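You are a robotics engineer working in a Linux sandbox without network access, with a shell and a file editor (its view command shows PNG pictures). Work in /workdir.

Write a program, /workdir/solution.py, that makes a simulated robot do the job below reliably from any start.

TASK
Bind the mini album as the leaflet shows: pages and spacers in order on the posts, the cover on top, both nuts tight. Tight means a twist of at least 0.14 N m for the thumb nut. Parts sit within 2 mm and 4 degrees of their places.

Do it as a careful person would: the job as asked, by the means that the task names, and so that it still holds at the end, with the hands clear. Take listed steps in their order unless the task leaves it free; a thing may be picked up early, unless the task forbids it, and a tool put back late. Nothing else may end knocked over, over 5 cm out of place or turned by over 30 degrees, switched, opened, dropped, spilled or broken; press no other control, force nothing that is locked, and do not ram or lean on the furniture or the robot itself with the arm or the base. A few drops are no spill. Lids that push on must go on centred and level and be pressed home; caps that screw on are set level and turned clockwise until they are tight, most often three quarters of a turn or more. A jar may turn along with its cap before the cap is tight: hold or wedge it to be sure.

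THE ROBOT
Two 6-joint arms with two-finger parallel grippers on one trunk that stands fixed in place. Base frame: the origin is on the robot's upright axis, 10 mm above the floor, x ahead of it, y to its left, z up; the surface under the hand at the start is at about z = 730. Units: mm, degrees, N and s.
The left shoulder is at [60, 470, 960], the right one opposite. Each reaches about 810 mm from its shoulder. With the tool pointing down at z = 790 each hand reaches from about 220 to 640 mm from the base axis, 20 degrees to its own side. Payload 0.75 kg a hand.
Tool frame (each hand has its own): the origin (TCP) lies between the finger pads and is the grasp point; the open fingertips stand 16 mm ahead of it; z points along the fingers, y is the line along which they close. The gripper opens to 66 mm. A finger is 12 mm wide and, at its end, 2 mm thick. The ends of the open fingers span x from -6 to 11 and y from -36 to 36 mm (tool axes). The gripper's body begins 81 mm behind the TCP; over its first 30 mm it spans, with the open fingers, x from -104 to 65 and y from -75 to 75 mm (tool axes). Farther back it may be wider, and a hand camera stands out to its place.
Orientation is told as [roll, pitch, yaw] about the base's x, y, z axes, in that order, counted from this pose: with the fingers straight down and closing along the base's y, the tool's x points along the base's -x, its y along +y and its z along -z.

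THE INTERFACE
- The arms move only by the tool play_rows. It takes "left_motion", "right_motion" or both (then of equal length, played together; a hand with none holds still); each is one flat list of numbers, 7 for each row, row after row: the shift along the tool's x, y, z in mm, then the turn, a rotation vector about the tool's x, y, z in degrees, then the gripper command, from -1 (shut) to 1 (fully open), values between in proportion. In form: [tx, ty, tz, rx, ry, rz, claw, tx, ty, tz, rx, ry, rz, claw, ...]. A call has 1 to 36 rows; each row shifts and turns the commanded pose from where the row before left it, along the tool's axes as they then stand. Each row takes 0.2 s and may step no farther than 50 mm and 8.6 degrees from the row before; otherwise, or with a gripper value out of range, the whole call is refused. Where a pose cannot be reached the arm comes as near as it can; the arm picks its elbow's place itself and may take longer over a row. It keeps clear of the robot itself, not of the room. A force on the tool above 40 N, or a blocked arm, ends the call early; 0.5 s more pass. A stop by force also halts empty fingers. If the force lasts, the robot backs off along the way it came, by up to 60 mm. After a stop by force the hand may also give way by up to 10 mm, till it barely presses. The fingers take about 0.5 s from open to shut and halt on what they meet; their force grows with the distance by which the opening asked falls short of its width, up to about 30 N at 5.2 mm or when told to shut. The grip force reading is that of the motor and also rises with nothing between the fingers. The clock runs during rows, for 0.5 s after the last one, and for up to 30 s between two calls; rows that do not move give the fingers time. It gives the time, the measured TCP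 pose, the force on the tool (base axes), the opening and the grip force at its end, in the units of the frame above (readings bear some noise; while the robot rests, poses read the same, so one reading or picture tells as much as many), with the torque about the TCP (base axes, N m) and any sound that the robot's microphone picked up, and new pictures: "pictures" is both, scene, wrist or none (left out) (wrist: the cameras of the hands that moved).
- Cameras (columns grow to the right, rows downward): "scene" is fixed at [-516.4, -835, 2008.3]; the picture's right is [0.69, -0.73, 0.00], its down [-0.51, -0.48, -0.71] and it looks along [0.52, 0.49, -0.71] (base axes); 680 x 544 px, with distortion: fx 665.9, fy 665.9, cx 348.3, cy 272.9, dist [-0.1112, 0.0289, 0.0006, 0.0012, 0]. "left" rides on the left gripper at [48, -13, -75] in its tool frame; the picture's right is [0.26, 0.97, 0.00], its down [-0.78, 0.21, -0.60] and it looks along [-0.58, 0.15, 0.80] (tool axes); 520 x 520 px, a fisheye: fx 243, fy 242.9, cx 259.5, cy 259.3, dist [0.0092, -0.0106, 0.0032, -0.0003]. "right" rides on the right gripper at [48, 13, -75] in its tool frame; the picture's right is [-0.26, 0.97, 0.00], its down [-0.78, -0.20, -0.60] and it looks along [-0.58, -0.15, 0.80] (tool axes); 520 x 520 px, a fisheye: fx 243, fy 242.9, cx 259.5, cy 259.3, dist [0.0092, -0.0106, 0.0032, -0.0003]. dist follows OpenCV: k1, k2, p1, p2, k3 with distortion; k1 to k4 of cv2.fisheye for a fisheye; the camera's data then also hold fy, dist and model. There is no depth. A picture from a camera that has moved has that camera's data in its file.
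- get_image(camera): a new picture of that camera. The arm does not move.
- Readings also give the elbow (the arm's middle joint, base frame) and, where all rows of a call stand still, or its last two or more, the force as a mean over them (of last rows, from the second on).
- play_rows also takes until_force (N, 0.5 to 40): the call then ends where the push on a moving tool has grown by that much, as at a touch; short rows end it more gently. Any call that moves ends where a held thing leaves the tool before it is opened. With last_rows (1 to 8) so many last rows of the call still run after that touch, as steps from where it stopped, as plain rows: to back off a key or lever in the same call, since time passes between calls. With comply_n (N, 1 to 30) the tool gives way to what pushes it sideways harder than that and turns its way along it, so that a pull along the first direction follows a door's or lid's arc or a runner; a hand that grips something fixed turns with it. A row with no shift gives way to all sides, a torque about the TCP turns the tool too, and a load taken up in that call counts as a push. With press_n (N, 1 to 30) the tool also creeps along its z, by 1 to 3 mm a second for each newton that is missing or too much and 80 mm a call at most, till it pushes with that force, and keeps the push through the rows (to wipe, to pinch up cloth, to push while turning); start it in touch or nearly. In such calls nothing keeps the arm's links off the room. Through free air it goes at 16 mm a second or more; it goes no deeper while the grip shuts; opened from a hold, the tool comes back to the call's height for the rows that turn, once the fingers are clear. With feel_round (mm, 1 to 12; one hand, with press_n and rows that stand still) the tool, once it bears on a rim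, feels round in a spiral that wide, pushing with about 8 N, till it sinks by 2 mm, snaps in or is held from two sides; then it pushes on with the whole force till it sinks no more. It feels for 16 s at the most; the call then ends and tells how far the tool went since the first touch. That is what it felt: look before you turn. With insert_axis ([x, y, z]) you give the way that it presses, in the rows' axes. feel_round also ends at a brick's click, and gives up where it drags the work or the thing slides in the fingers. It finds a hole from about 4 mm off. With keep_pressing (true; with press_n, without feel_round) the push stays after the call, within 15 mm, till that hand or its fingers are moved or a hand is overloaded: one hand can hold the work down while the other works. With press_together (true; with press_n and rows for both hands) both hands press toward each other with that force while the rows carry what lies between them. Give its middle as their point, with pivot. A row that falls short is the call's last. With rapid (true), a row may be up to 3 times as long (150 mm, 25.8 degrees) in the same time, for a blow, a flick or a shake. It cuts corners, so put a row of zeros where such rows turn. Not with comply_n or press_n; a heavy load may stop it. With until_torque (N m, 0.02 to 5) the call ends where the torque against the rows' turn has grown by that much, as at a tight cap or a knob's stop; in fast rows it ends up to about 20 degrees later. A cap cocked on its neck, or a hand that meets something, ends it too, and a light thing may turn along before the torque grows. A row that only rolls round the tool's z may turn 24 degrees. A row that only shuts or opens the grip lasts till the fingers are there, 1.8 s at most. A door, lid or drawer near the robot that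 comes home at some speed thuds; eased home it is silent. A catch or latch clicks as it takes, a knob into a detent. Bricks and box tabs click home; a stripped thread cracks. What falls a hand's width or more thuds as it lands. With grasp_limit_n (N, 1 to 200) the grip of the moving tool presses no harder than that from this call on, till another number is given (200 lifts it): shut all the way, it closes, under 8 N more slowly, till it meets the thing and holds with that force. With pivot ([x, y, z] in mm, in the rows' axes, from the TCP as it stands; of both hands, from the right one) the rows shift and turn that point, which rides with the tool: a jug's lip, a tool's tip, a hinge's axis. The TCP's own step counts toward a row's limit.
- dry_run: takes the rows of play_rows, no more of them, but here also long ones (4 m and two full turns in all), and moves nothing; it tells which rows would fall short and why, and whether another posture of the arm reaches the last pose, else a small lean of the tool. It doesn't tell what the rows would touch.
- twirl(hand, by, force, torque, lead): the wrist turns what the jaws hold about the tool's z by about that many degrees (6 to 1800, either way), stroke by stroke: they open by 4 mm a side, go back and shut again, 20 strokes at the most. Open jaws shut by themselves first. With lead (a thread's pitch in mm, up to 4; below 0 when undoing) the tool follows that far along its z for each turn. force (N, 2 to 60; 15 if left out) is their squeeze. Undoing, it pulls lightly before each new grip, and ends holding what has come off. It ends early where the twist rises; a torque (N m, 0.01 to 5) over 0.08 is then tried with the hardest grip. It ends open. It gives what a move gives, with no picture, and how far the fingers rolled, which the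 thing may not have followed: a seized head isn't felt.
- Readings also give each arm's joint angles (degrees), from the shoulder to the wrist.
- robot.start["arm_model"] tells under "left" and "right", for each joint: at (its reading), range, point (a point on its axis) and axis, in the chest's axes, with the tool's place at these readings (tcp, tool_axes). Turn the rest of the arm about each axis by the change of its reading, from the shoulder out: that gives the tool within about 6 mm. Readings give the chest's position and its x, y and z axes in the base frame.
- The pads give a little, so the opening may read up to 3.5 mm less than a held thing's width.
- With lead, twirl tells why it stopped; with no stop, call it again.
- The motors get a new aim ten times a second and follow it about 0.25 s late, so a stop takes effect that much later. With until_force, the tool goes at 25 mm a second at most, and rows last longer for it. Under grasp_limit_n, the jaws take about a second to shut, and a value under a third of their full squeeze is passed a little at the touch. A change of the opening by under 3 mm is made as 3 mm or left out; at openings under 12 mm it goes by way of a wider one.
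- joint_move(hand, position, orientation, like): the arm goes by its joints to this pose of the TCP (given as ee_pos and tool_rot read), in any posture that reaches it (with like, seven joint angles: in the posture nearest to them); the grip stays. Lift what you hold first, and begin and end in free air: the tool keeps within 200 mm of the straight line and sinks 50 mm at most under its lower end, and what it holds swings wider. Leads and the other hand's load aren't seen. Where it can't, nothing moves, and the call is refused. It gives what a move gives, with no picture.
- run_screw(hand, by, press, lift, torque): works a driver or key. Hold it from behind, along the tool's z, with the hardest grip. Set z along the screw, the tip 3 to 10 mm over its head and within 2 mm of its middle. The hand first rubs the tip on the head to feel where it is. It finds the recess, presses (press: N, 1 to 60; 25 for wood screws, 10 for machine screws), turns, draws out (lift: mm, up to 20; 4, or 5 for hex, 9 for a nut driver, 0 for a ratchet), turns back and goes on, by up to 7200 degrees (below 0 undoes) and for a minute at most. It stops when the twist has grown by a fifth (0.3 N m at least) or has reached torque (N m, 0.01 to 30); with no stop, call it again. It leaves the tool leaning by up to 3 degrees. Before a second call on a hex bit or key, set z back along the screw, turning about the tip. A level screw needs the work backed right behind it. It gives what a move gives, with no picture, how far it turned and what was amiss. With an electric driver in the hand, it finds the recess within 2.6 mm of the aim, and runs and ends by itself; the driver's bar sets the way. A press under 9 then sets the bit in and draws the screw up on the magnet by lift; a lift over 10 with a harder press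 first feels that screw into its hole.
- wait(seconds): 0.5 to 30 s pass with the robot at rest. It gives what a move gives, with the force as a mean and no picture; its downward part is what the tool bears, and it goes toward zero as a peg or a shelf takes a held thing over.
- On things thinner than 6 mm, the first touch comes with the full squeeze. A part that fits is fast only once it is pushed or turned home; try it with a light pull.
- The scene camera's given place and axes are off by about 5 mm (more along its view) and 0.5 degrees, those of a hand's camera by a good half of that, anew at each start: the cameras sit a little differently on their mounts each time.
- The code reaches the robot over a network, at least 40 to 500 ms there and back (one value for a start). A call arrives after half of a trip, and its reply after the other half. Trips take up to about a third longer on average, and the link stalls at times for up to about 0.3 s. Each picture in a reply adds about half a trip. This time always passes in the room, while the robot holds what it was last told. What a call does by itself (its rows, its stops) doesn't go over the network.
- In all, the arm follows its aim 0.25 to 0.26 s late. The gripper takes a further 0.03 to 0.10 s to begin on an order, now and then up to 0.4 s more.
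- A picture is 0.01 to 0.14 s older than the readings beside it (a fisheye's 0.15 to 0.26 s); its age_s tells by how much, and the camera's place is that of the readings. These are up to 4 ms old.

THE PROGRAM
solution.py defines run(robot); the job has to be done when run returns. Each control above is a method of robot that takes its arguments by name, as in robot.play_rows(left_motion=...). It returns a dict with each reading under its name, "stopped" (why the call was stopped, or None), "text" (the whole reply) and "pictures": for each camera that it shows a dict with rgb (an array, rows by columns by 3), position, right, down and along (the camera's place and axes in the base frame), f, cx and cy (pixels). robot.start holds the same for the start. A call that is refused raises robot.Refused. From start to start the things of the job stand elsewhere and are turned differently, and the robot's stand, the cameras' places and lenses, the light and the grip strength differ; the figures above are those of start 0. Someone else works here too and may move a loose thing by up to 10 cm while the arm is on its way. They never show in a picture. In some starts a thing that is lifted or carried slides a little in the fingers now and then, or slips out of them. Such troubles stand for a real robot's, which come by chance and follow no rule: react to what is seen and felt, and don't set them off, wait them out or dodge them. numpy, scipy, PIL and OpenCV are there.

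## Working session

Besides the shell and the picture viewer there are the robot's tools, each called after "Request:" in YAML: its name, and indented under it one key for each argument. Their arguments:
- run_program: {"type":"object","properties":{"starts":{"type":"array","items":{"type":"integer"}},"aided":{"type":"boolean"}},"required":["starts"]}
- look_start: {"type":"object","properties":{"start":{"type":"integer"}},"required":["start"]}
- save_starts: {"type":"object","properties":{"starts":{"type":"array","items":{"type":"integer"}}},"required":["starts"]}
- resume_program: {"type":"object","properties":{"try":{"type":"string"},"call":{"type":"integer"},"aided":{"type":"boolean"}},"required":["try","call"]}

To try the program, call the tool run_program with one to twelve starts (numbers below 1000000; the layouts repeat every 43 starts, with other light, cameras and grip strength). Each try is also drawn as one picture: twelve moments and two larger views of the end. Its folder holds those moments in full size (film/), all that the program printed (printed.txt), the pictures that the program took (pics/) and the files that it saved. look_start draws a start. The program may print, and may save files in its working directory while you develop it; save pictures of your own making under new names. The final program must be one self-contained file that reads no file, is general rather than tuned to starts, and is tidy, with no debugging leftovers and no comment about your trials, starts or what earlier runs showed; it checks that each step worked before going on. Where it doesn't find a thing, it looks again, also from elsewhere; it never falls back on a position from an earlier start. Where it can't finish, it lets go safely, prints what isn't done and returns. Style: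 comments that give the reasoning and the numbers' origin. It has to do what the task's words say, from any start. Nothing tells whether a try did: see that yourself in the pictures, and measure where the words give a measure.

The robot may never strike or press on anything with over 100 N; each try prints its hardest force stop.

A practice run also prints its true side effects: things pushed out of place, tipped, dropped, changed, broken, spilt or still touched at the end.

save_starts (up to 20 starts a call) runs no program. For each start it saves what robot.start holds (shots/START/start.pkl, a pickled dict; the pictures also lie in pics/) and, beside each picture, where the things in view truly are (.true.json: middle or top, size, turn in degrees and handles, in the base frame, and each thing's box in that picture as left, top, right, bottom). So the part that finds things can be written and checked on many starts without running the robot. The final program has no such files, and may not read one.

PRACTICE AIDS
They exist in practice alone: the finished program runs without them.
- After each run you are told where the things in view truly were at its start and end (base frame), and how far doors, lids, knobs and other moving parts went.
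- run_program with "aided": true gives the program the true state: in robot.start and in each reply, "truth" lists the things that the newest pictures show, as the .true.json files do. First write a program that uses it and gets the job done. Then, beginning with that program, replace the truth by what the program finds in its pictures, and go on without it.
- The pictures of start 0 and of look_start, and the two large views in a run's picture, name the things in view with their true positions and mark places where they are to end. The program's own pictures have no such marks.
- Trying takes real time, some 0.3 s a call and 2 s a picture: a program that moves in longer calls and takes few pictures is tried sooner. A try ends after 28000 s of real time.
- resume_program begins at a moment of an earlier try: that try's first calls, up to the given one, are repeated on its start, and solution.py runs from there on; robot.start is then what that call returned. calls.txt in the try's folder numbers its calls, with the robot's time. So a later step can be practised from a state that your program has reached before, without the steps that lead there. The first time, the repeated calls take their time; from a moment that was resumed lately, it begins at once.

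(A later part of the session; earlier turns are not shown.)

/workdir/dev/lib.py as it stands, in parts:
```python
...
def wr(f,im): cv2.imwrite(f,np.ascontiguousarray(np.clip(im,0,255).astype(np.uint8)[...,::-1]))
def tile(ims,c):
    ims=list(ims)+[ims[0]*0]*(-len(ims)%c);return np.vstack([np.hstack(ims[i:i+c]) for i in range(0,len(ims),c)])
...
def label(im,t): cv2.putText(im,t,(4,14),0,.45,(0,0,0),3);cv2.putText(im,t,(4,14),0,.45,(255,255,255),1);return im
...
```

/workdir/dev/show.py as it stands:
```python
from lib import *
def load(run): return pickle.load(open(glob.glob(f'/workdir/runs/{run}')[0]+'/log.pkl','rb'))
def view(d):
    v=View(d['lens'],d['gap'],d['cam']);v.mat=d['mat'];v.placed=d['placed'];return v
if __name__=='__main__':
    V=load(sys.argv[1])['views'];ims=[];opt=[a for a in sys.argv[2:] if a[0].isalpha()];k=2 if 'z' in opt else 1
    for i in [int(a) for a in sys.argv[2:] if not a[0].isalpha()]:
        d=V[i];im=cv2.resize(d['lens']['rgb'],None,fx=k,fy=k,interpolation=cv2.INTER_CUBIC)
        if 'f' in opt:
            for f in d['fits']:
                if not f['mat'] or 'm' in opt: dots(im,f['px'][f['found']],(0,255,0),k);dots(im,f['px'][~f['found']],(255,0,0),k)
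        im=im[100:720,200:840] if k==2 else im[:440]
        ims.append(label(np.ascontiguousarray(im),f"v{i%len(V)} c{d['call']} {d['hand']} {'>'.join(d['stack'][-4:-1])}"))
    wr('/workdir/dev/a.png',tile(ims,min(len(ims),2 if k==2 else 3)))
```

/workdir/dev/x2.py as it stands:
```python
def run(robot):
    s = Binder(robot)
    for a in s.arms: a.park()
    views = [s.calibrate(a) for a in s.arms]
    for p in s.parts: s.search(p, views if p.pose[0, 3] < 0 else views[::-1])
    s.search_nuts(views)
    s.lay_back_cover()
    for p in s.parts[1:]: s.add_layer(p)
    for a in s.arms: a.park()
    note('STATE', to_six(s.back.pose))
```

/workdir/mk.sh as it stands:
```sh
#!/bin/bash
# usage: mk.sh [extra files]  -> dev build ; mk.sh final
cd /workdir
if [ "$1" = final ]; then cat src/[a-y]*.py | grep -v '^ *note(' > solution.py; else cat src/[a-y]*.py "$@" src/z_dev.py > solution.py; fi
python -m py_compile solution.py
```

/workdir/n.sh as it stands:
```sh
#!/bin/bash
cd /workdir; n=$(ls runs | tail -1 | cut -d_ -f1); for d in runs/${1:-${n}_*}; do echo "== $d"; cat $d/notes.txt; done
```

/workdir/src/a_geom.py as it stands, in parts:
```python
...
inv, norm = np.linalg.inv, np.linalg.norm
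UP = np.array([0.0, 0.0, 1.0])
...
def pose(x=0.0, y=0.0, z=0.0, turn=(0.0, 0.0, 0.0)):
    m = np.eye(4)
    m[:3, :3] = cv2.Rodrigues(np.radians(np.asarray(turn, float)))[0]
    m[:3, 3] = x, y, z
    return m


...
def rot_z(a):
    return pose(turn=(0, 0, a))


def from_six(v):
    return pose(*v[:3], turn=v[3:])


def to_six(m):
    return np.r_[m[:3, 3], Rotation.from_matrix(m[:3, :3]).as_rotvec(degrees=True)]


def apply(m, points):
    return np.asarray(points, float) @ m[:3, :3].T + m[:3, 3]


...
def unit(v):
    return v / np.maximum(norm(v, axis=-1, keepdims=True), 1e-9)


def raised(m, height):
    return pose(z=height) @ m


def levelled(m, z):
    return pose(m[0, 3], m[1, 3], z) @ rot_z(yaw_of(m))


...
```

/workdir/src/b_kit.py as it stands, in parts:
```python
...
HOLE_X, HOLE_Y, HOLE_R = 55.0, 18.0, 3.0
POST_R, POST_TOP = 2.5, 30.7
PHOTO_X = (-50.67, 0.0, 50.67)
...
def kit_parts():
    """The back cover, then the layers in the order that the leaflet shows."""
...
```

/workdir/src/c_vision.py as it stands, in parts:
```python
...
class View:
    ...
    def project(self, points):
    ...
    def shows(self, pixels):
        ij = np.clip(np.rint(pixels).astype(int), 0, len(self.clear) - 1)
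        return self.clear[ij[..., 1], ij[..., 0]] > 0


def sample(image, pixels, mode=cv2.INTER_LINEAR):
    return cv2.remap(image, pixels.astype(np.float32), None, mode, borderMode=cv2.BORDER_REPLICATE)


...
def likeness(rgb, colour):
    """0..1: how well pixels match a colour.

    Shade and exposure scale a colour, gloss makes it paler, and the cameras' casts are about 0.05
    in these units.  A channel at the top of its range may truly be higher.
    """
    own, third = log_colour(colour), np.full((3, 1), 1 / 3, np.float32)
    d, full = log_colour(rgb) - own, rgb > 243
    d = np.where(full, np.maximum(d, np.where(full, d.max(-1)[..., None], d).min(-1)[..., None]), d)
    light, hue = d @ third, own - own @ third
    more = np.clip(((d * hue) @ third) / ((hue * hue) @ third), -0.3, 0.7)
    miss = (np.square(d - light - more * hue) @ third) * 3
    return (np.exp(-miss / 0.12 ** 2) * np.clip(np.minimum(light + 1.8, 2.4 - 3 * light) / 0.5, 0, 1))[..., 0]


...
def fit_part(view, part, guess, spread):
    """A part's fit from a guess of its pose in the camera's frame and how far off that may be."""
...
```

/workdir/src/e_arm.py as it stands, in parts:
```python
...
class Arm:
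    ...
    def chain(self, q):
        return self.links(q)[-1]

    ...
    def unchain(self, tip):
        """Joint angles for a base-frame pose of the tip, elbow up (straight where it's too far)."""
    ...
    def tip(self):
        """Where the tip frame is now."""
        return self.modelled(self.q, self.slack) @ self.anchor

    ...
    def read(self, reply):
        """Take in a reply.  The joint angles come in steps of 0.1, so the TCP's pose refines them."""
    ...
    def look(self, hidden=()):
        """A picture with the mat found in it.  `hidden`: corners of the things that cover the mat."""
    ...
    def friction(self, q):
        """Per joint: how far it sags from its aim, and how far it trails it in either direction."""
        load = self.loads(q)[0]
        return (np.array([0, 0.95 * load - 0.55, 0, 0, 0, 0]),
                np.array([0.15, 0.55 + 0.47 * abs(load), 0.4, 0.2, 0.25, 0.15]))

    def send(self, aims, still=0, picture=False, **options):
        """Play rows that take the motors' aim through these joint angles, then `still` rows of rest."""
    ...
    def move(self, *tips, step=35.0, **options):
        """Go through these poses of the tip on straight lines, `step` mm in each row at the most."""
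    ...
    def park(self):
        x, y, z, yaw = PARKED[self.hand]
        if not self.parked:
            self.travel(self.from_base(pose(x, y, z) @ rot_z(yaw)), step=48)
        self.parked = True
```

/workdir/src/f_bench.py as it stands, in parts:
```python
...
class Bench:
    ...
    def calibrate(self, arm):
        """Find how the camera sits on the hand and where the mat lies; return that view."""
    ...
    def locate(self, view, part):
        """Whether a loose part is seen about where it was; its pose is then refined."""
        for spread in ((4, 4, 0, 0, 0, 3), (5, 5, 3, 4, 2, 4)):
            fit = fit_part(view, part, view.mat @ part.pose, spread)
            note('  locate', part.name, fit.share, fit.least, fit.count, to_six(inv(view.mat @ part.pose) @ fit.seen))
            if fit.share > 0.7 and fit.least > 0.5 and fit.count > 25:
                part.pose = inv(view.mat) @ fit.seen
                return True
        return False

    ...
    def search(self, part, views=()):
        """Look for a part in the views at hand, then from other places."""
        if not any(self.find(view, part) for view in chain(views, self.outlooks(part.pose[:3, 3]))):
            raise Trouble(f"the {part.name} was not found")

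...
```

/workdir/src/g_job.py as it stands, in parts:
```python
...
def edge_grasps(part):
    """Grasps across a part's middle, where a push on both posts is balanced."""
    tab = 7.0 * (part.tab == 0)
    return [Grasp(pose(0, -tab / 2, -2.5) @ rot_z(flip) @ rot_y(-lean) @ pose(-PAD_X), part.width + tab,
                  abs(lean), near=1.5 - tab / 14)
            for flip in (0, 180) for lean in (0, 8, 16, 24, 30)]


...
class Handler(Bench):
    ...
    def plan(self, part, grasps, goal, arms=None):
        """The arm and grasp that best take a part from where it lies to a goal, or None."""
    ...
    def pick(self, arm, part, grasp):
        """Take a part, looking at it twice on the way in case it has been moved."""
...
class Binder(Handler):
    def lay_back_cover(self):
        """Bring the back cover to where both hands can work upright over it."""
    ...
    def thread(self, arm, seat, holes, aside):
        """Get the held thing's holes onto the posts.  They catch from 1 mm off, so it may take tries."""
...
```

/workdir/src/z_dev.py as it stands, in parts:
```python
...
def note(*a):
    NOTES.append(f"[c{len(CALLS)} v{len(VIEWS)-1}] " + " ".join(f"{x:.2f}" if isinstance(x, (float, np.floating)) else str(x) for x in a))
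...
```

View /workdir/dev/a.png

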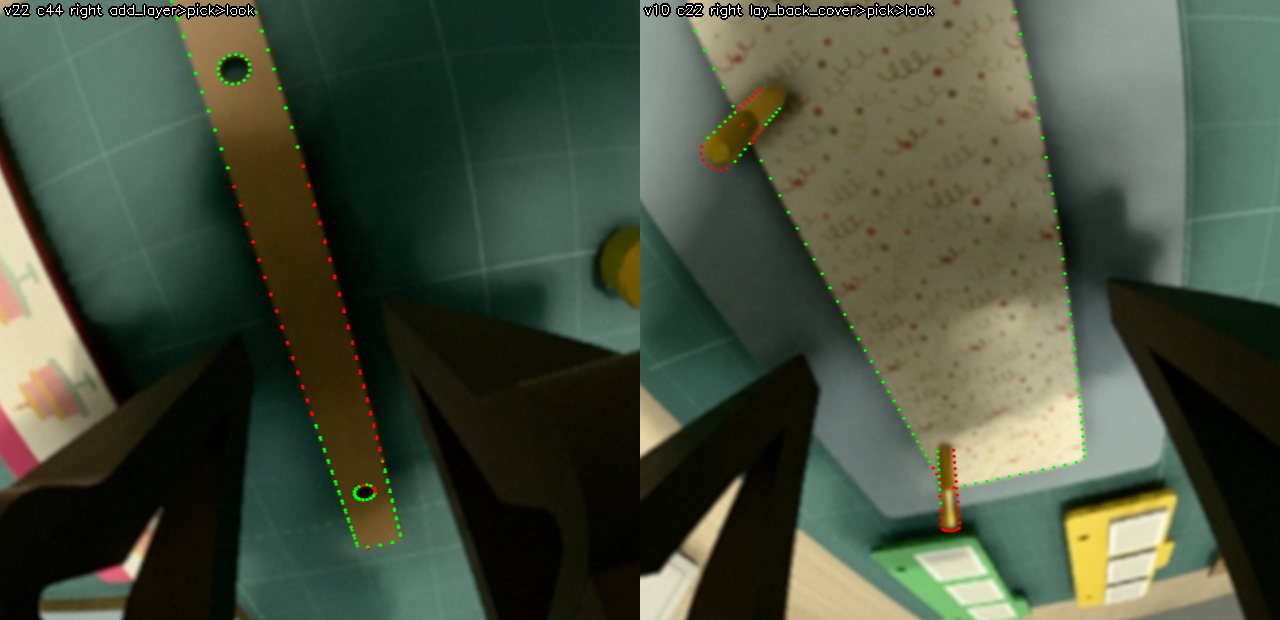

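```bash
cd /workdir && python - <<'E'
import re
p='src/c_vision.py';s=open(p).read()
s=s.replace("""    Shade and exposure scale a colour, gloss makes it paler, and the cameras' casts are about 0.05
    in these units.""","""    Exposure scales a colour, shade deepens it, gloss makes it paler, and the cameras' casts are
    about 0.05 in these units.""")
s=s.replace("((hue * hue) @ third), -0.3, 0.7)","((hue * hue) @ third), -0.3, np.maximum(0.7, -1.3 * light))")
open(p,'w').write(s)
p='src/f_bench.py';s=open(p).read()
s=s.replace("if fit.share > 0.7 and fit.least > 0.5 and fit.count > 25:","if fit.share > 0.55 and fit.least > 0.45 and fit.count > 25:")
open(p,'w').write(s)
E
cat > dev/y1.py <<'E'
from show import *
V=load('022*2')['views']
P=kit_parts()
for i,p in ((22,P[2]),(21,P[2]),(10,P[0])):
    d=V[i];v=view(d);f=fit_part(v,p,d['fits'][-1]['seen'],(4,4,0,0,0,3));print(f.share,f.least)
ims=[]
for i in (0,1,6,7,8):
    d=V[i];v=view(d)
    for m in ([-221,-111,7],[200,-142,7]):
        u=v.project(apply(v.mat,m)).astype(int)
        if v.shows(u):
            c=cv2.getRectSubPix(d['lens']['rgb'],(50,50),tuple(map(float,u)))
            ims.append(label(cv2.resize(c,None,fx=5,fy=5,interpolation=cv2.INTER_NEAREST),f'{i} {m} {norm(apply(v.mat,m)):.0f}'));print(i,m,c[23:28,23:28].mean((0,1)))
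wr('a.png',tile(ims,4))
E
cd dev && python y1.py; cd ..; ./mk.sh dev/x2.py
```

```text
0.827578491441871 0.7962672535644097
0.9913792933907098 0.9718936256779682
0.7102123094460094 0.6836037392726692
0 [-221, -111, 7] [197.2  161.52  27.84]
0 [200, -142, 7] [109.76  94.32  13.44]
1 [-221, -111, 7] [92.16 79.44 14.32]
1 [200, -142, 7] [231.4  202.96 151.6 ]
6 [-221, -111, 7] [230.56 201.56 131.36]
7 [200, -142, 7] [221.52 178.72  73.56]
8 [-221, -111, 7] [169.08 138.36  18.2 ]
```

View /workdir/dev/a.png

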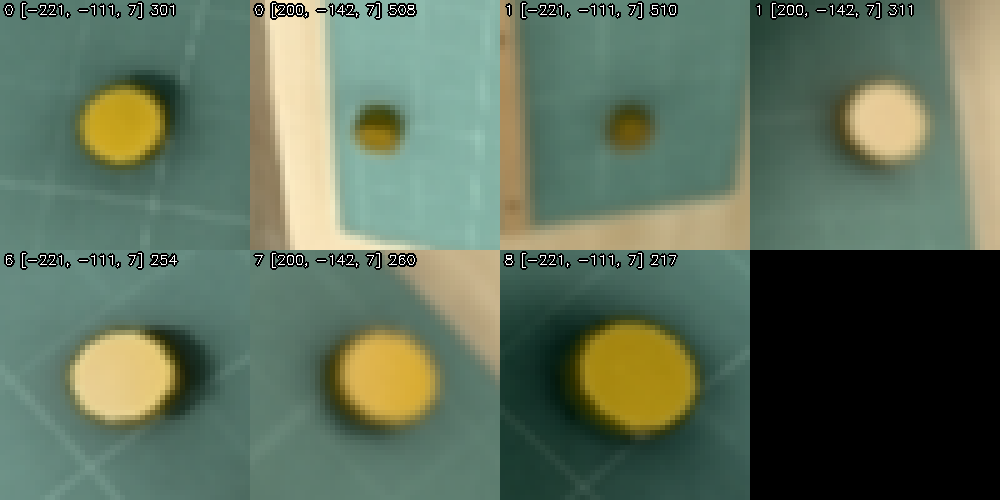

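Request:
run_program:
  starts: [2]

```text
start 2: the program ran to its end; ended at 132 s after 63 calls; force stops 0; side effects: al spacer1 is still touched; picture: runs/023_start2/film.png
truly, at the start (base frame, mm): album back cover middle [484.0, -11.0, 771.0], turned -93.0 degrees; album page middle [521.0, -218.0, 759.0], turned -93.0 degrees; spacer strip middle [373.0, 199.0, 757.0], turned -93.0 degrees; album page middle [450.0, 195.0, 759.0], turned -93.0 degrees; spacer strip middle [354.0, -211.0, 757.0], turned -93.0 degrees; album page middle [540.0, 191.0, 757.0], turned -93.0 degrees; album front cover middle [434.0, -214.0, 757.0], turned -93.0 degrees; thumb nut middle [273.0, -202.0, 755.0], turned 172.0 degrees; thumb nut middle [323.0, 217.0, 755.0], turned -27.0 degrees; album project board middle [424.0, -9.0, 747.0], turned -93.0 degrees
truly, at the end (base frame, mm): album back cover middle [298.0, 3.0, 763.0], turned -93.0 degrees; album page middle [296.0, 4.0, 764.0], turned -93.0 degrees; spacer strip middle [373.0, 199.0, 757.0], turned -93.0 degrees; album page middle [450.0, 195.0, 759.0], turned -93.0 degrees; spacer strip middle [352.0, -30.0, 802.0], turned -93.0 degrees; album page middle [540.0, 191.0, 757.0], turned -93.0 degrees; album front cover middle [434.0, -214.0, 757.0], turned -93.0 degrees; thumb nut middle [323.0, 217.0, 755.0], turned -27.0 degrees; album project board middle [424.0, -9.0, 747.0], turned -93.0 degrees; album leaflet middle [761.0, -91.0, 872.0], turned -98.0 degrees
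Traceback (most recent call last):
  File "solution.py", line 1394, in run
    try: _run(Spy(robot))
         ~~~~^^^^^^^^^^^^
  File "solution.py", line 1352, in run
    for p in s.parts[1:]: s.add_layer(p)
                          ~~~~~~~~~~~^^^
  File "solution.py", line 1333, in add_layer
    self.thread(arm, seat, holes, aside)
    ~~~~~~~~~~~^^^^^^^^^^^^^^^^^^^^^^^^^
  File "solution.py", line 1306, in thread
    raise Trouble("the album is not where it was")
<run_path>.Trouble: the album is not where it was
```

```bash
cd /workdir && ./n.sh | cut -c1-200 | sed -n '/pick blue/,/Traceback/p'; python dev/show.py '023*2' -3 -2 -1 f
```

```text
[c31 v13] pick blue page right [ -3.    0.   -2.5   0.    0.  180. ]
[c32 v14]   locate blue page 0.95 0.93 218.00 [ 0.    0.02  0.05  0.   -0.03  0.03]
[c33 v15]   locate blue page 0.90 0.89 206.00 [-0.08 -0.05 -0.11  0.01  0.01  0.03]
[c34 v15]   at [  -2.76    1.03   -1.62   -0.07    0.02 -179.85] [1.8, 1.1, 3.4]
[c35 v15]   gap 48.80 27.20
[c35 v16]   held 0.90 0.84 [-0.21  0.91  0.24  0.02 -0.08 -0.05]
[c37 v17]   held 0.83 0.77 [-0.02  0.01  0.02  0.06  0.02 -0.  ]
[c37 v17]   album 0.84 0.88 [ 0.04  0.02  0.11 -0.07 -0.03  0.13] posts 1.00 [0.03 0.19 0.12]
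[c38 v18]   held 0.87 0.79 [-0.06  0.   -0.09 -0.01 -0.05  0.01]
[c41 v18]   hover 2 [ 0.18  0.22  0.09  0.25 -0.31 -0.1 ]
[c42 v19]   held 0.86 0.79 [ 0.02 -0.   -0.01  0.06 -0.03 -0.  ]
[c42 v19]  peck [-0.9  -1.01] [-1.6   0.63 -1.09  0.42  0.06 -0.19] [1.7, 1.3, 6.6]
[c44 v20]   held 0.81 0.72 [ 0.03  0.02  0.01  0.07 -0.14 -0.02]
[c44 v20]   album 0.84 0.87 [-0.87  0.15  0.12 -0.06 -0.01 -0.2 ] posts 0.95 [0.06 0.21 0.14]
[c45 v21]   held 0.86 0.78 [-0.   -0.    0.01 -0.08  0.06  0.03]
[c50 v21]   hover 5 [-1.44 -0.71 -0.83  0.04  0.2  -0.13]
[c51 v22]   held 0.85 0.76 [ 0.   -0.01  0.02 -0.02  0.01 -0.  ]
[c53 v22]   hover 1 [ 0.45  0.04 -0.24 -0.02 -0.11 -0.12]
[c54 v23]   held 0.88 0.84 [-0.02  0.01  0.02  0.09  0.03 -0.  ]
[c54 v23]  peck [-3.98 -3.98] [-0.31  0.3  -4.01  0.1   0.   -0.12] [-1.3, -2.9, 1.9]
[c55 v23]   low [-2.83  1.39 15.81  0.53  0.51 -0.13] [-4.3, -5.2, 12.0]
[c57 v24]   album not seen 0.20 0.13 44.97
[c57 v24] LAYER blue page 0.31 [-0.88  0.48  1.54  7.27  2.29  0.23]
[c57 v24] pick first spacer right [ -3.    0.   -2.5   0.    0.  180. ]
[c58 v25]   locate first spacer 1.00 0.98 116.00 [-0.48  0.03 -0.02 -0.    0.01  0.04]
[c59 v26]   locate first spacer 0.75 0.69 86.98 [ 0.15  0.09 -0.09 -0.   -0.    0.01]
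[c60 v26]   at [ -3.76   0.76  -1.49   0.32  -0.25 179.81] [0.7, 1.3, 4.6]
[c61 v26]   gap 12.90 27.10
[c61 v27]   held 0.83 0.78 [ 0.64  0.79  0.63 -1.2   0.32  0.15]
[c63 v28]   held 0.83 0.79 [ 0.11 -0.03 -0.3  -0.2  -0.17  0.05]
[c63 v28]   album not seen 0.45 0.42 39.00
[c63 v28] Traceback (most recent call last):
```

View /workdir/dev/a.png

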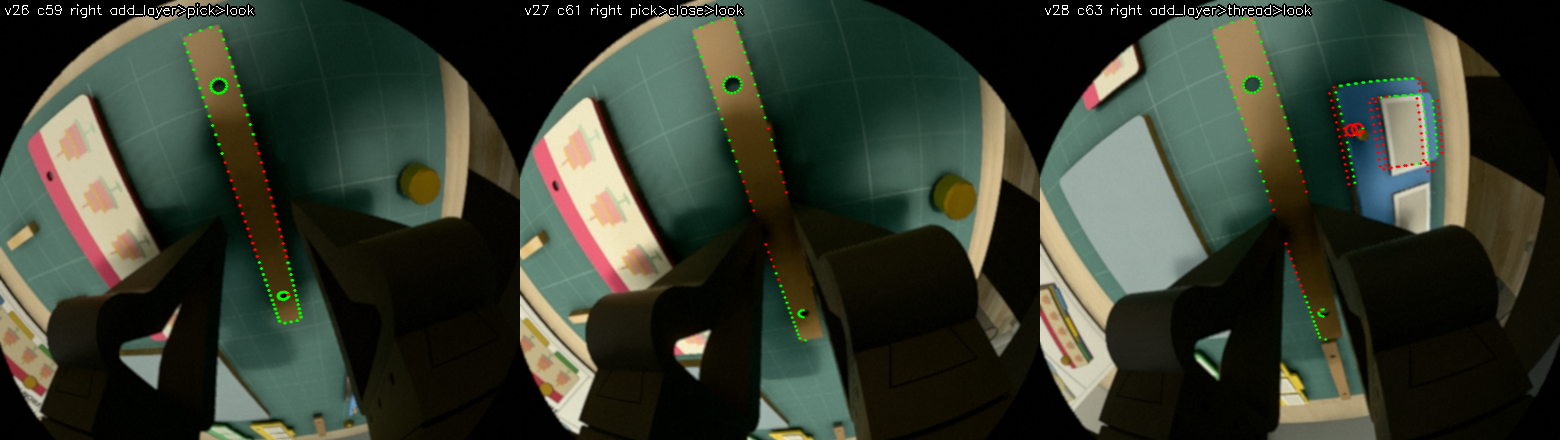

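```bash
cd /workdir && cat > dev/y2.py <<'E'
from show import *
ims=[]
for run,idx in (('022*2',(9,10,11,12,13)),('023*2',(10,11,13))):
  V=load(run)['views']
  for i in idx:
    d=V[i];v=view(d);seen=[f for f in d['fits'] if not f['mat']][-1]['seen'];eye=inv(seen)[:3,3]
    x=55*np.sign(eye[0]);a=unit(np.array([x,18,0])-eye*[1,1,0]);s=np.cross(a,UP)
    for x in (x,-x):
        a=unit(np.array([x,18,0])-eye*[1,1,0]);s=np.cross(a,UP)
        u,z=np.meshgrid(np.arange(-5,5,.1),np.arange(38,-2,-.1));P=np.array([x,18,0])+u[...,None]*s+z[...,None]*UP
        im=np.clip(sample(v.rgb,v.project(apply(seen,P)),cv2.INTER_CUBIC),0,255);im=(255*(im/255)**.7).astype(np.uint8)
        for zz in (3,19,21,30.7): im[int((38-zz)*10),:8]=(255,0,0)
        im[::10,25]=im[::10,75]=(0,0,255)
        ims.append(im)
wr('a.png',tile(ims,16))
E
cd dev && python y2.py
```

```text
(no output)
```

View /workdir/dev/a.png

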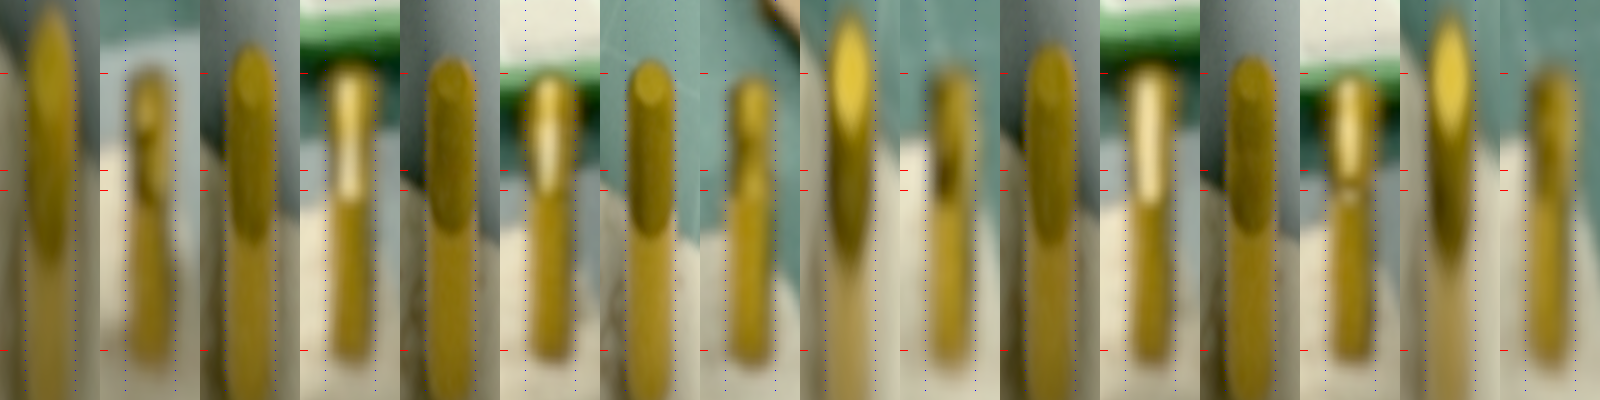

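```bash
cd /workdir && sed -i 's/POST_R, POST_TOP = 2.5, 30.7/POST_R, POST_TOP = 2.15, 30.7/' src/b_kit.py && cat > dev/x3.py <<'E'
def run(robot):
    s = Binder(robot)
    for a in s.arms: a.park()
    views = [s.calibrate(a) for a in s.arms]
    for p in s.parts: s.search(p, views if p.pose[0, 3] < 0 else views[::-1])
    s.lay_back_cover()
    part = s.parts[1]; seat = pose(0, 0, 3)
    arm, grasp = s.plan(part, edge_grasps(part), s.back.pose @ levelled(seat, POST_TOP + 8))
    s.pick(arm, part, grasp)
    holes = [[x, part.hole_y, 0] for x in (-HOLE_X, HOLE_X)]
    s.thread(arm, seat, holes, s.back.pose[:3, :3] @ [-30 * arm.side, 20 + part.width, 0])
    def st(): return to_six(inv(s.back.pose) @ arm.tip @ arm.in_hand)
    def spiral(depth, r, yaw, n, per=6):
        R = arm.chain(arm.q)[:3, :3] @ arm.tip[:3, :3].T; at = arm.chain(arm.asked); aims = []
        for k in range(1, n + 1):
            a = 2 * np.pi * k / per; e = min(1, k / 2, (n - k) / 2)
            aims.append(arm.unchain(pose(*R @ [e * r * np.cos(a), e * r * np.sin(a), -depth * k / n]) @ at @ rot_z(e * yaw * np.sin(1.5 * a))))
        arm.send(aims)
    top = arm.asked.copy(); home = arm.tip
    for k in range(18):
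        mode = k % 3
        a = st()
        spiral(a[2] - 11, (0, 2, 4)[mode], (0, 0.7, 1.2)[mode], 14)
        b = st(); note('down', mode, a, b, arm.reply[arm.hand + '_ft_force'])
        for r in (2, 4, 6):
            if st()[2] > 17:
                spiral(0, r, r / 3, 12); note('   wiggle', r, st(), arm.reply[arm.hand + '_ft_force'])
        arm.move(raised(home, -1), step=5, free=False, picture=k % 3 == 2)
        if k % 3 == 2: s.look(arm)
E
./mk.sh dev/x3.py
```

```text
(no output)
```

Request:
run_program:
  starts: [2]

```text
start 2: the program ran to its end; ended at 194 s after 133 calls; force stops 0; side effects: al blue is still touched; picture: runs/024_start2/film.png
truly, at the start (base frame, mm): album back cover middle [484.0, -11.0, 771.0], turned -93.0 degrees; album page middle [521.0, -218.0, 759.0], turned -93.0 degrees; spacer strip middle [373.0, 199.0, 757.0], turned -93.0 degrees; album page middle [450.0, 195.0, 759.0], turned -93.0 degrees; spacer strip middle [354.0, -211.0, 757.0], turned -93.0 degrees; album page middle [540.0, 191.0, 757.0], turned -93.0 degrees; album front cover middle [434.0, -214.0, 757.0], turned -93.0 degrees; thumb nut middle [273.0, -202.0, 755.0], turned 172.0 degrees; thumb nut middle [323.0, 217.0, 755.0], turned -27.0 degrees; album project board middle [424.0, -9.0, 747.0], turned -93.0 degrees
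truly, at the end (base frame, mm): album back cover middle [298.0, 8.0, 763.0], turned -91.0 degrees; album page middle [298.0, 8.0, 777.0], turned -92.0 degrees; spacer strip middle [373.0, 199.0, 757.0], turned -93.0 degrees; album page middle [450.0, 195.0, 759.0], turned -93.0 degrees; spacer strip middle [354.0, -211.0, 757.0], turned -93.0 degrees; album page middle [540.0, 191.0, 757.0], turned -93.0 degrees; album front cover middle [434.0, -214.0, 757.0], turned -93.0 degrees; thumb nut middle [273.0, -202.0, 755.0], turned 172.0 degrees; thumb nut middle [323.0, 217.0, 755.0], turned -27.0 degrees; album project board middle [424.0, -9.0, 747.0], turned -93.0 degrees
 in run
    try: _run(Spy(robot))
         ~~~~^^^^^^^^^^^^
  File "solution.py", line 1367, in run
    spiral(a[2] - 11, (0, 2, 4)[mode], (0, 0.7, 1.2)[mode], 14)
    ~~~~~~^^^^^^^^^^^^^^^^^^^^^^^^^^^^^^^^^^^^^^^^^^^^^^^^^^^^^
  File "solution.py", line 1362, in spiral
    arm.send(aims)
    ~~~~~~~~^^^^^^
  File "solution.py", line 887, in send
    raise Trouble(f"the {self.hand} arm was stopped ({self.reply['stopped'] or 'out of reach'})")
<run_path>.Trouble: the right arm was stopped (stopped in row 14 (right hand): the held thing left the tool; the commanded pose is now the measured one)
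```

```bash
cd /workdir && ./n.sh | cut -c1-200 | sed -n '/peck/,$p'
```

```text
[c31 v13]  peck [-0.84 -0.94] [-0.24  0.67 -0.97  0.27  0.05  0.03] [-4.2, -6.5, 5.2]
[c33 v14]   held 0.88 0.77 [ 0.06  0.02  0.08 -0.02  0.04 -0.  ]
[c33 v14]   album 0.99 0.97 [ 0.76 -0.07  0.09 -0.07  0.02  0.16] posts 0.95 [0.06 0.08 0.05]
[c34 v15]   held 0.87 0.79 [-0.04 -0.01 -0.07 -0.01 -0.    0.01]
[c38 v15]   hover 4 [ 0.17 -0.3  -0.13  0.16 -0.18  0.09]
[c39 v16]   held 0.89 0.82 [-0.03 -0.   -0.02  0.03 -0.02 -0.01]
[c45 v16]   hover 5 [ 0.35 -0.79 -1.57  0.04 -0.08  0.37]
[c46 v17]   held 0.89 0.81 [-0.02 -0.   -0.02  0.02  0.07 -0.  ]
[c52 v17]   hover 5 [-0.66  0.14  0.63  0.17  0.04 -0.02]
[c53 v18]   held 0.88 0.80 [ 0.07 -0.    0.14 -0.06 -0.4  -0.01]
[c53 v18]  peck [-0.3  -0.42] [-2.18  0.79 -0.45  0.3   0.06 -0.  ] [0.5, 0.1, 6.0]
[c55 v19]   held 0.88 0.79 [ 0.06  0.02  0.08  0.   -0.03 -0.02]
[c55 v19]   album 1.00 0.97 [-0.96 -0.17  0.05 -0.07 -0.01  0.08] posts 1.00 [0.04 0.07 0.04]
[c56 v20]   held 0.89 0.80 [-0.06 -0.01 -0.08  0.02 -0.01  0.02]
[c61 v20]   hover 5 [-0.85 -0.54 -0.01  0.19  0.2   0.2 ]
[c62 v21]   held 0.89 0.80 [ 0.04 -0.    0.    0.02  0.05  0.01]
[c66 v21]   hover 3 [ 0.33  0.37 -0.22 -0.07  0.1  -0.04]
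[c67 v22]   held 0.88 0.79 [-0.05  0.01 -0.02  0.01 -0.03 -0.01]
[c69 v22]   hover 1 [ 0.39  0.19  0.22 -0.16  0.05 -0.11]
[c70 v23]   held 0.88 0.76 [ 0.01 -0.    0.01  0.06  0.19 -0.01]
[c70 v23]  peck [ 0.55 -0.81] [-1.32  1.05 -0.16  0.1   0.71 -0.29] [0.1, 0.4, 6.4]
[c72 v24]   held 0.86 0.75 [ 0.03  0.02  0.    0.03 -0.04 -0.01]
[c72 v24]   album 0.94 0.97 [-0.41 -0.02  0.05 -0.06 -0.    0.04] posts 0.80 [0.04 0.06 0.04]
[c73 v25]   held 0.89 0.80 [-0.05 -0.02 -0.03 -0.05  0.    0.02]
[c78 v25]   hover 5 [-0.49 -0.58 -1.85  0.01  0.    0.08]
[c79 v26]   held 0.88 0.83 [ 0.01 -0.    0.01  0.03  0.04  0.  ]
[c81 v26]   hover 1 [ 0.44  0.1  -0.93  0.26 -0.05  0.03]
[c82 v27]   held 0.86 0.78 [ 0.02 -0.01  0.02 -0.03 -0.01  0.  ]
[c82 v27]  peck [-0.18 -0.28] [-0.52  0.48 -0.32  0.29  0.06  0.03] [-4.6, -8.7, 4.4]
[c84 v28]   held 0.87 0.77 [ 0.07  0.01  0.12 -0.07 -0.02 -0.02]
[c84 v28]   album 0.98 0.97 [ 1.16 -0.73  0.05 -0.06  0.01  0.18] posts 0.95 [0.04 0.08 0.05]
[c85 v29]   held 0.87 0.78 [-0.1   0.   -0.14  0.05 -0.01  0.01]
[c90 v29]   hover 5 [-1.02 -0.2  -0.77  0.13 -0.02  0.02]
[c91 v30]   held 0.87 0.81 [ 0.1  -0.03  0.1  -0.1   0.04  0.02]
[c95 v30]   hover 3 [-0.03  0.38 -0.69 -0.04 -0.05 -0.03]
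[c96 v31]   held 0.89 0.81 [-0.08  0.02 -0.1   0.15  0.   -0.02]
[c99 v31]   hover 2 [-0.4   0.28 -0.83  0.18  0.14 -0.05]
[c100 v32]   held 0.88 0.82 [ 0.13 -0.02  0.13 -0.06  0.03  0.  ]
[c100 v32]  peck [-0.35 -2.07] [-3.27  1.6  -1.34  0.43  0.89  0.18] [-6.8, -12.3, 4.4]
[c102 v33]   held 0.86 0.75 [-0.08  0.03 -0.06  0.03  0.   -0.01]
[c102 v33]   album 1.00 0.97 [-2.7   0.99  0.1  -0.06  0.01  0.56] posts 1.00 [-0.02  0.02  0.01]
[c103 v34]   held 0.87 0.80 [-0.04 -0.01 -0.12  0.05 -0.01  0.01]
[c106 v34]   hover 3 [ 0.25  0.04  1.68  0.1   0.1  -0.14]
[c107 v35]   held 0.87 0.79 [-0.    0.    0.03 -0.06  0.   -0.  ]
[c112 v35]   hover 5 [-0.95  0.47 -0.1   0.22  0.34  0.01]
[c113 v36]   held 0.87 0.80 [ 0.08 -0.02  0.1  -0.01  0.04  0.01]
[c119 v36]   hover 5 [ 0.3  -0.05  0.32 -0.05  0.06  0.19]
[c120 v37]   held 0.88 0.77 [ 0.    0.01  0.01  0.02 -0.35 -0.01]
[c120 v37]  peck [-0.61 -0.73] [-1.03  0.86 -0.71  0.13  0.06  0.16] [-3.1, -7.4, 5.6]
[c122 v38]   held 0.91 0.88 [ 0.11  0.01  0.08 -0.07 -0.1  -0.  ]
[c122 v38]   album 0.97 0.97 [-0.34  0.3   0.09 -0.07  0.02  0.04] posts 0.90 [0.07 0.08 0.06]
[c123 v39]   held 0.87 0.77 [-0.12  0.01 -0.09  0.06  0.02 -0.  ]
[c124 v39]   hover 1 [-0.18 -0.05  1.82  0.1   0.14 -0.14]
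[c125 v40]   held 0.85 0.78 [-0.04 -0.01  0.06  0.03 -0.    0.01]
[c125 v40]  peck [-5.22 -5.68] [ 0.56 -0.39 -5.5   0.16  0.24 -0.15] [1.3, 1.9, 3.6]
[c126 v40] down 0 [ 0.56 -0.39 25.2   0.16  0.24 -0.15] [ 2.23 -1.06  8.14 -0.18 -0.43 -0.11] [-5.4, -9.3, 3.4]
[c128 v40] down 1 [ 1.03 -1.   23.96  0.   -0.05 -0.14] [ 0.06 -1.14 20.81  0.38  0.77 -0.49] [-1.4, -0.2, 0.0]
[c129 v40]    wiggle 2 [-0.76 -1.43 21.22  0.28  0.93 -0.26] [3.6, 7.5, -1.6]
[c130 v40]    wiggle 4 [-3.12 -0.55 26.04  0.69  1.24 -0.49] [3.2, 7.5, -0.1]
[c131 v40]    wiggle 6 [-7.43 -0.4  29.47  1.03  2.33  0.22] [-0.5, 1.1, 3.2]
[c133 v40]    !! play_rows stopped in row 14 (right hand): the held thing left the tool; the commanded pose is now the measured one {'stopped in row 14 (right hand)': 'the held thing left the tool; th
[c133 v40] Traceback (most recent call last):
  File "solution.py", line 1413, in run
    try: _run(Spy(robot))
         ~~~~^^^^^^^^^^^^
  File "solution.py", line 1367, in run
    spiral(a[2] - 11, (0, 2, 4)[mode], (0, 0.7, 1.2)[mode], 14)
    ~~~~~~^^^^^^^^^^^^^^^^^^^^^^^^^^^^^^^^^^^^^^^^^^^^^^^^^^^^^
  File "solution.py", line 1362, in spiral
    arm.send(aims)
    ~~~~~~~~^^^^^^
  File "solution.py", line 887, in send
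    raise Trouble(f"the {self.hand} arm was stopped ({self.reply['stopped'] or 'out of reach'})")
<run_path>.Trouble: the right arm was stopped (stopped in row 14 (right hand): the held thing left the tool; the commanded pose is now the measured one)

[c133 v40] cpu 3.64
```

```bash
cd /workdir && cat > dev/y3.py <<'E'
from show import *
L=load(sys.argv[1]);C=L['calls']
for i in range(int(sys.argv[2])-1,int(sys.argv[3])):
    n,k,r=C[i];h='right' if 'right_motion' in k else 'left';rows=np.reshape(k[h+'_motion'],(-1,7));m=np.eye(4)
    for x in rows:m=m@from_six(x[:6])
    print(i+1,len(rows),to_six(m),r[h+'_ee_pos'],r[h+'_joint angles'],r[h+'_ft_force'],r[h+'_finger_gap'],r['time'])
print(C[i][2]['text'])
E
cd dev && python y3.py '024*2' 123 133; python - <<'E'
from show import *
C=load('024*2')['calls'];print(np.reshape(C[130][1]['right_motion'],(-1,7)))
E
```

```text
123 8 [-29.77  67.78  22.51   0.22   0.15   0.08] [296.5, 9.7, 798.6] [63.5, 46.8, 0.0, 67.7, 0.7, 64.9, -25.1] [-0.8, -2.1, 2.9] 48.8 167.3
124 2 [ 0.3   0.7   2.3  -0.13  0.14 -0.09] [295.9, 9.8, 795.1] [63.5, 47.1, 0.0, 67.7, 0.9, 64.7, -25.1] [-2.7, -6.5, 2.3] 48.8 168.4
125 7 [0.2 0.  8.8 0.  0.  0. ] [295.6, 9.1, 787.6] [63.5, 47.6, 0.0, 68.4, 0.9, 63.4, -25.1] [1.3, 1.9, 3.6] 48.8 170.3
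126 14 [ 0.2  0.  14.2  0.   0.   0. ] [295.0, 7.6, 770.5] [63.5, 49.5, 0.0, 68.2, 0.9, 62.4, -25.2] [-5.4, -9.3, 3.4] 48.8 173.8
127 6 [ -5.21  -1.43 -39.02   0.94  -2.1    0.14] [295.0, 8.9, 786.4] [63.5, 47.8, 0.0, 68.2, 0.9, 63.7, -25.1] [4.9, 8.4, -4.6] 48.8 175.5
128 14 [ 0.7   0.19 12.9   0.    0.    0.  ] [294.8, 9.4, 783.3] [63.6, 47.6, 0.0, 69.2, 0.9, 61.9, -24.7] [-1.4, -0.2, 0.0] 48.8 178.9
129 12 [-0.02 -0.03  0.    0.    0.   -0.  ] [294.6, 10.2, 783.7] [63.6, 47.6, 0.0, 69.1, 1.1, 61.9, -25.0] [3.6, 7.5, -1.6] 48.8 181.9
130 12 [ 0.03 -0.02  0.    0.    0.   -0.  ] [295.5, 12.5, 788.5] [63.7, 47.3, 0.0, 68.7, 0.8, 62.2, -24.5] [3.2, 7.5, -0.1] 48.8 184.9
131 12 [ 0.03  0.03  0.    0.    0.   -0.  ] [295.5, 16.5, 791.9] [63.8, 46.9, 0.0, 68.7, 1.0, 61.4, -25.2] [-0.5, 1.1, 3.2] 48.8 187.8
132 4 [ 6.06  0.01  9.41 -0.69  2.13  0.04] [295.2, 13.7, 792.1] [63.8, 47.1, 0.0, 68.3, 0.7, 62.8, -25.1] [-4.8, -5.8, 5.0] 48.8 189.2
133 14 [ 0.3   0.06 18.8   0.    0.   -0.  ] [297.9, 9.2, 770.1] [63.4, 49.5, 0.0, 68.3, 0.6, 61.4, -25.2] [3.7, 8.6, 4.7] 5.0 193.6
time: 193.6
left_ee_pos: [346.2, 391.0, 973.6]
left_tool_rot: [-0.5, 0.5, -45.0]
left_ft_force: [3.5, -0.9, 1.7]
left_ft_torque: [0.1, 0.2, -0.02]
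left_finger_gap: 66.0
left_finger_force: 0.2
left_joint angles: [15.4, -8.6, 0.0, 116.5, 0.2, 72.9, -29.7]
left_elbow: [73.9, 466.0, 1266.1]
right_ee_pos: [297.9, 9.2, 770.1]
right_tool_rot: [0.1, -1.0, 88.3]
right_ft_force: [3.7, 8.6, 4.7]
right_ft_torque: [-0.49, 0.09, 0.0]
right_finger_gap: 5.0
right_finger_force: 27.0
right_joint angles: [63.4, 49.5, 0.0, 68.3, 0.6, 61.4, -25.2]
right_elbow: [179.0, -232.1, 1109.9]
right joints allow a turn about the tool's z of: [200.0, -150.0]
chest position: [-0.0, 0.0, 960.0]
chest axes: [[1.0, 0.0, 0.0001], [0.0, 1.0, 0.0], [-0.0001, 0.0, 1.0]]
stopped in row 14 (right hand): the held thing left the tool; the commanded pose is now the measured one
[[ 1.6 -2.6 -0.   0.  -0.  -1.  -1. ]
 [-4.4 -2.7  0.2  0.  -0.   1.  -1. ]
 [-3.1  5.1  0.1 -0.   0.   2.  -1. ]
 [ 3.   5.1 -0.2 -0.   0.  -2.  -1. ]
 [ 6.   0.2 -0.3 -0.   0.  -2.  -1. ]
 [ 3.3 -5.  -0.1  0.  -0.   2.  -1. ]
 [-2.9 -5.3  0.2  0.  -0.   2.  -1. ]
 [-6.   0.1  0.3  0.  -0.  -2.  -1. ]
 [-3.1  5.1  0.1 -0.   0.  -2.  -1. ]
 [ 2.7  5.4 -0.2  0.  -0.   2.  -1. ]
 [ 4.6 -2.5 -0.2 -0.   0.   1.  -1. ]
 [-1.5 -2.6  0.1  0.   0.  -1.  -1. ]]
```

View /workdir/runs/024_start2/film.png

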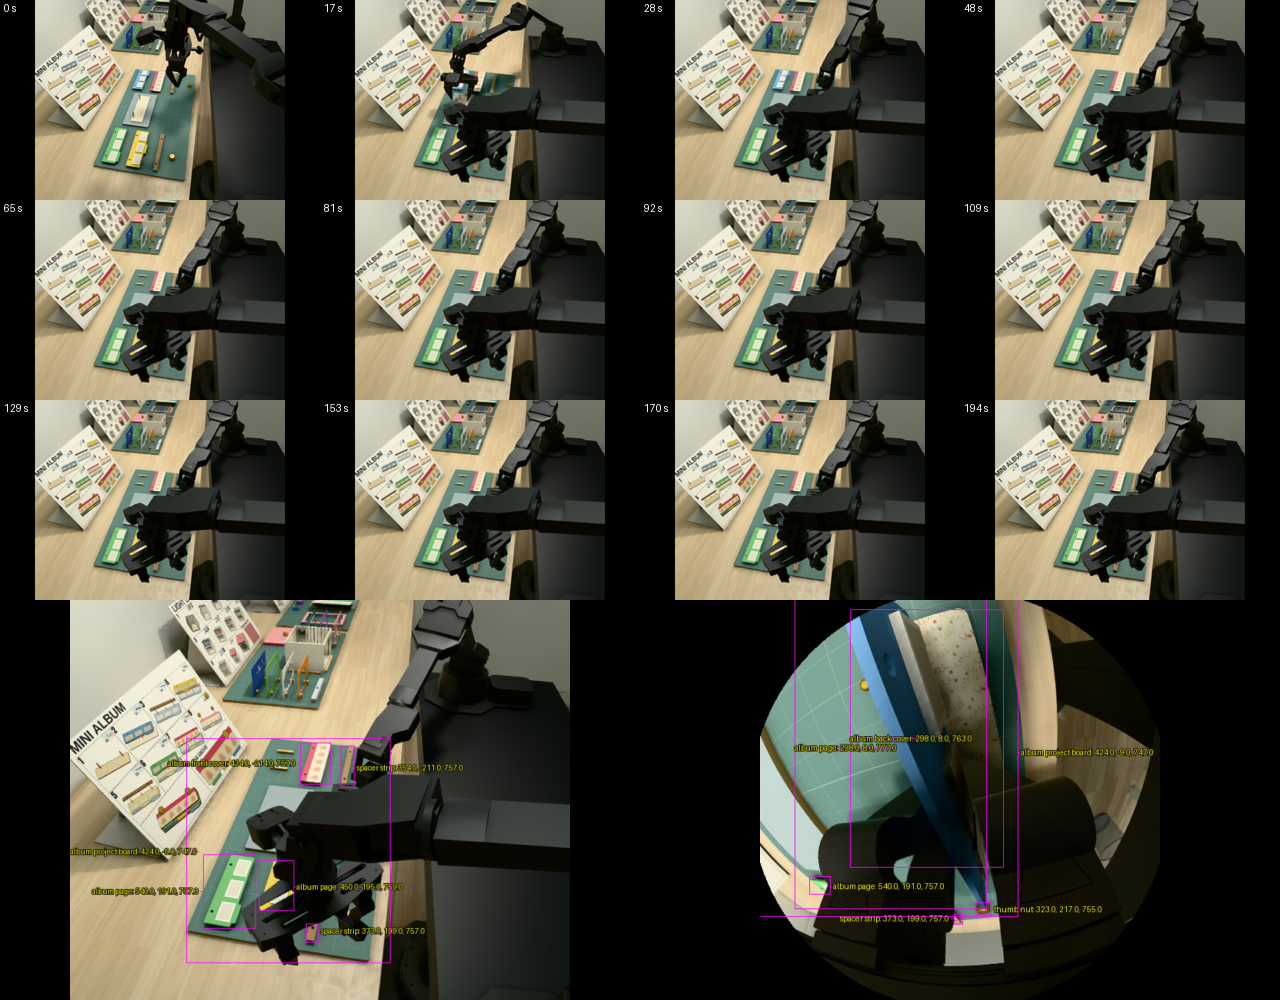

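```bash
cd /workdir && cat > dev/x4.py <<'E'
def run(robot):
    s = Binder(robot)
    for a in s.arms: a.park()
    arm = s.arms[1]
    T = pose(296, 9, 800) @ rot_z(88)
    np.set_printoptions(precision=3)
    for j, st, n in ((4, .06, 12), (3, .06, 12), (0, .03, 12), (5, .06, 8), (2, .1, 12), (1, .15, 14)):
        arm.move(raised(T, 30), T, step=10)
        arm.send([arm.q - arm.friction(arm.q)[0]])
        q0, a0 = arm.q.copy(), arm.asked.copy(); out = []
        for d in [1] * n + [-1] * (2 * n):
            a = arm.asked.copy(); a[j] += d * st; arm.send([a]); out.append(np.r_[(arm.asked - a0)[j], arm.q - q0])
        out = np.array(out)
        note('joint', j); note(' aim', out[:, 0]); note(' q  ', out[:, 1 + j]); note(' others', abs(out[:, 1:]).max(0))
E
./mk.sh dev/x4.py
```

```text
(no output)
```

Request:
run_program:
  starts: [2]

```text
start 2: the program ran to its end; ended at 196 s after 225 calls; force stops 0; side effects: none; picture: runs/025_start2/film.png
truly, at the start (base frame, mm): album back cover middle [484.0, -11.0, 771.0], turned -93.0 degrees; album page middle [521.0, -218.0, 759.0], turned -93.0 degrees; spacer strip middle [373.0, 199.0, 757.0], turned -93.0 degrees; album page middle [450.0, 195.0, 759.0], turned -93.0 degrees; spacer strip middle [354.0, -211.0, 757.0], turned -93.0 degrees; album page middle [540.0, 191.0, 757.0], turned -93.0 degrees; album front cover middle [434.0, -214.0, 757.0], turned -93.0 degrees; thumb nut middle [273.0, -202.0, 755.0], turned 172.0 degrees; thumb nut middle [323.0, 217.0, 755.0], turned -27.0 degrees; album project board middle [424.0, -9.0, 747.0], turned -93.0 degrees
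truly, at the end (base frame, mm): album back cover middle [484.0, -11.0, 771.0], turned -93.0 degrees; album page middle [521.0, -218.0, 759.0], turned -93.0 degrees; spacer strip middle [373.0, 199.0, 757.0], turned -93.0 degrees; album page middle [450.0, 195.0, 759.0], turned -93.0 degrees; spacer strip middle [354.0, -211.0, 757.0], turned -93.0 degrees; album page middle [540.0, 191.0, 757.0], turned -93.0 degrees; album front cover middle [434.0, -214.0, 757.0], turned -93.0 degrees; thumb nut middle [273.0, -202.0, 755.0], turned 172.0 degrees; thumb nut middle [323.0, 217.0, 755.0], turned -27.0 degrees; album project board middle [424.0, -9.0, 747.0], turned -93.0 degrees
```

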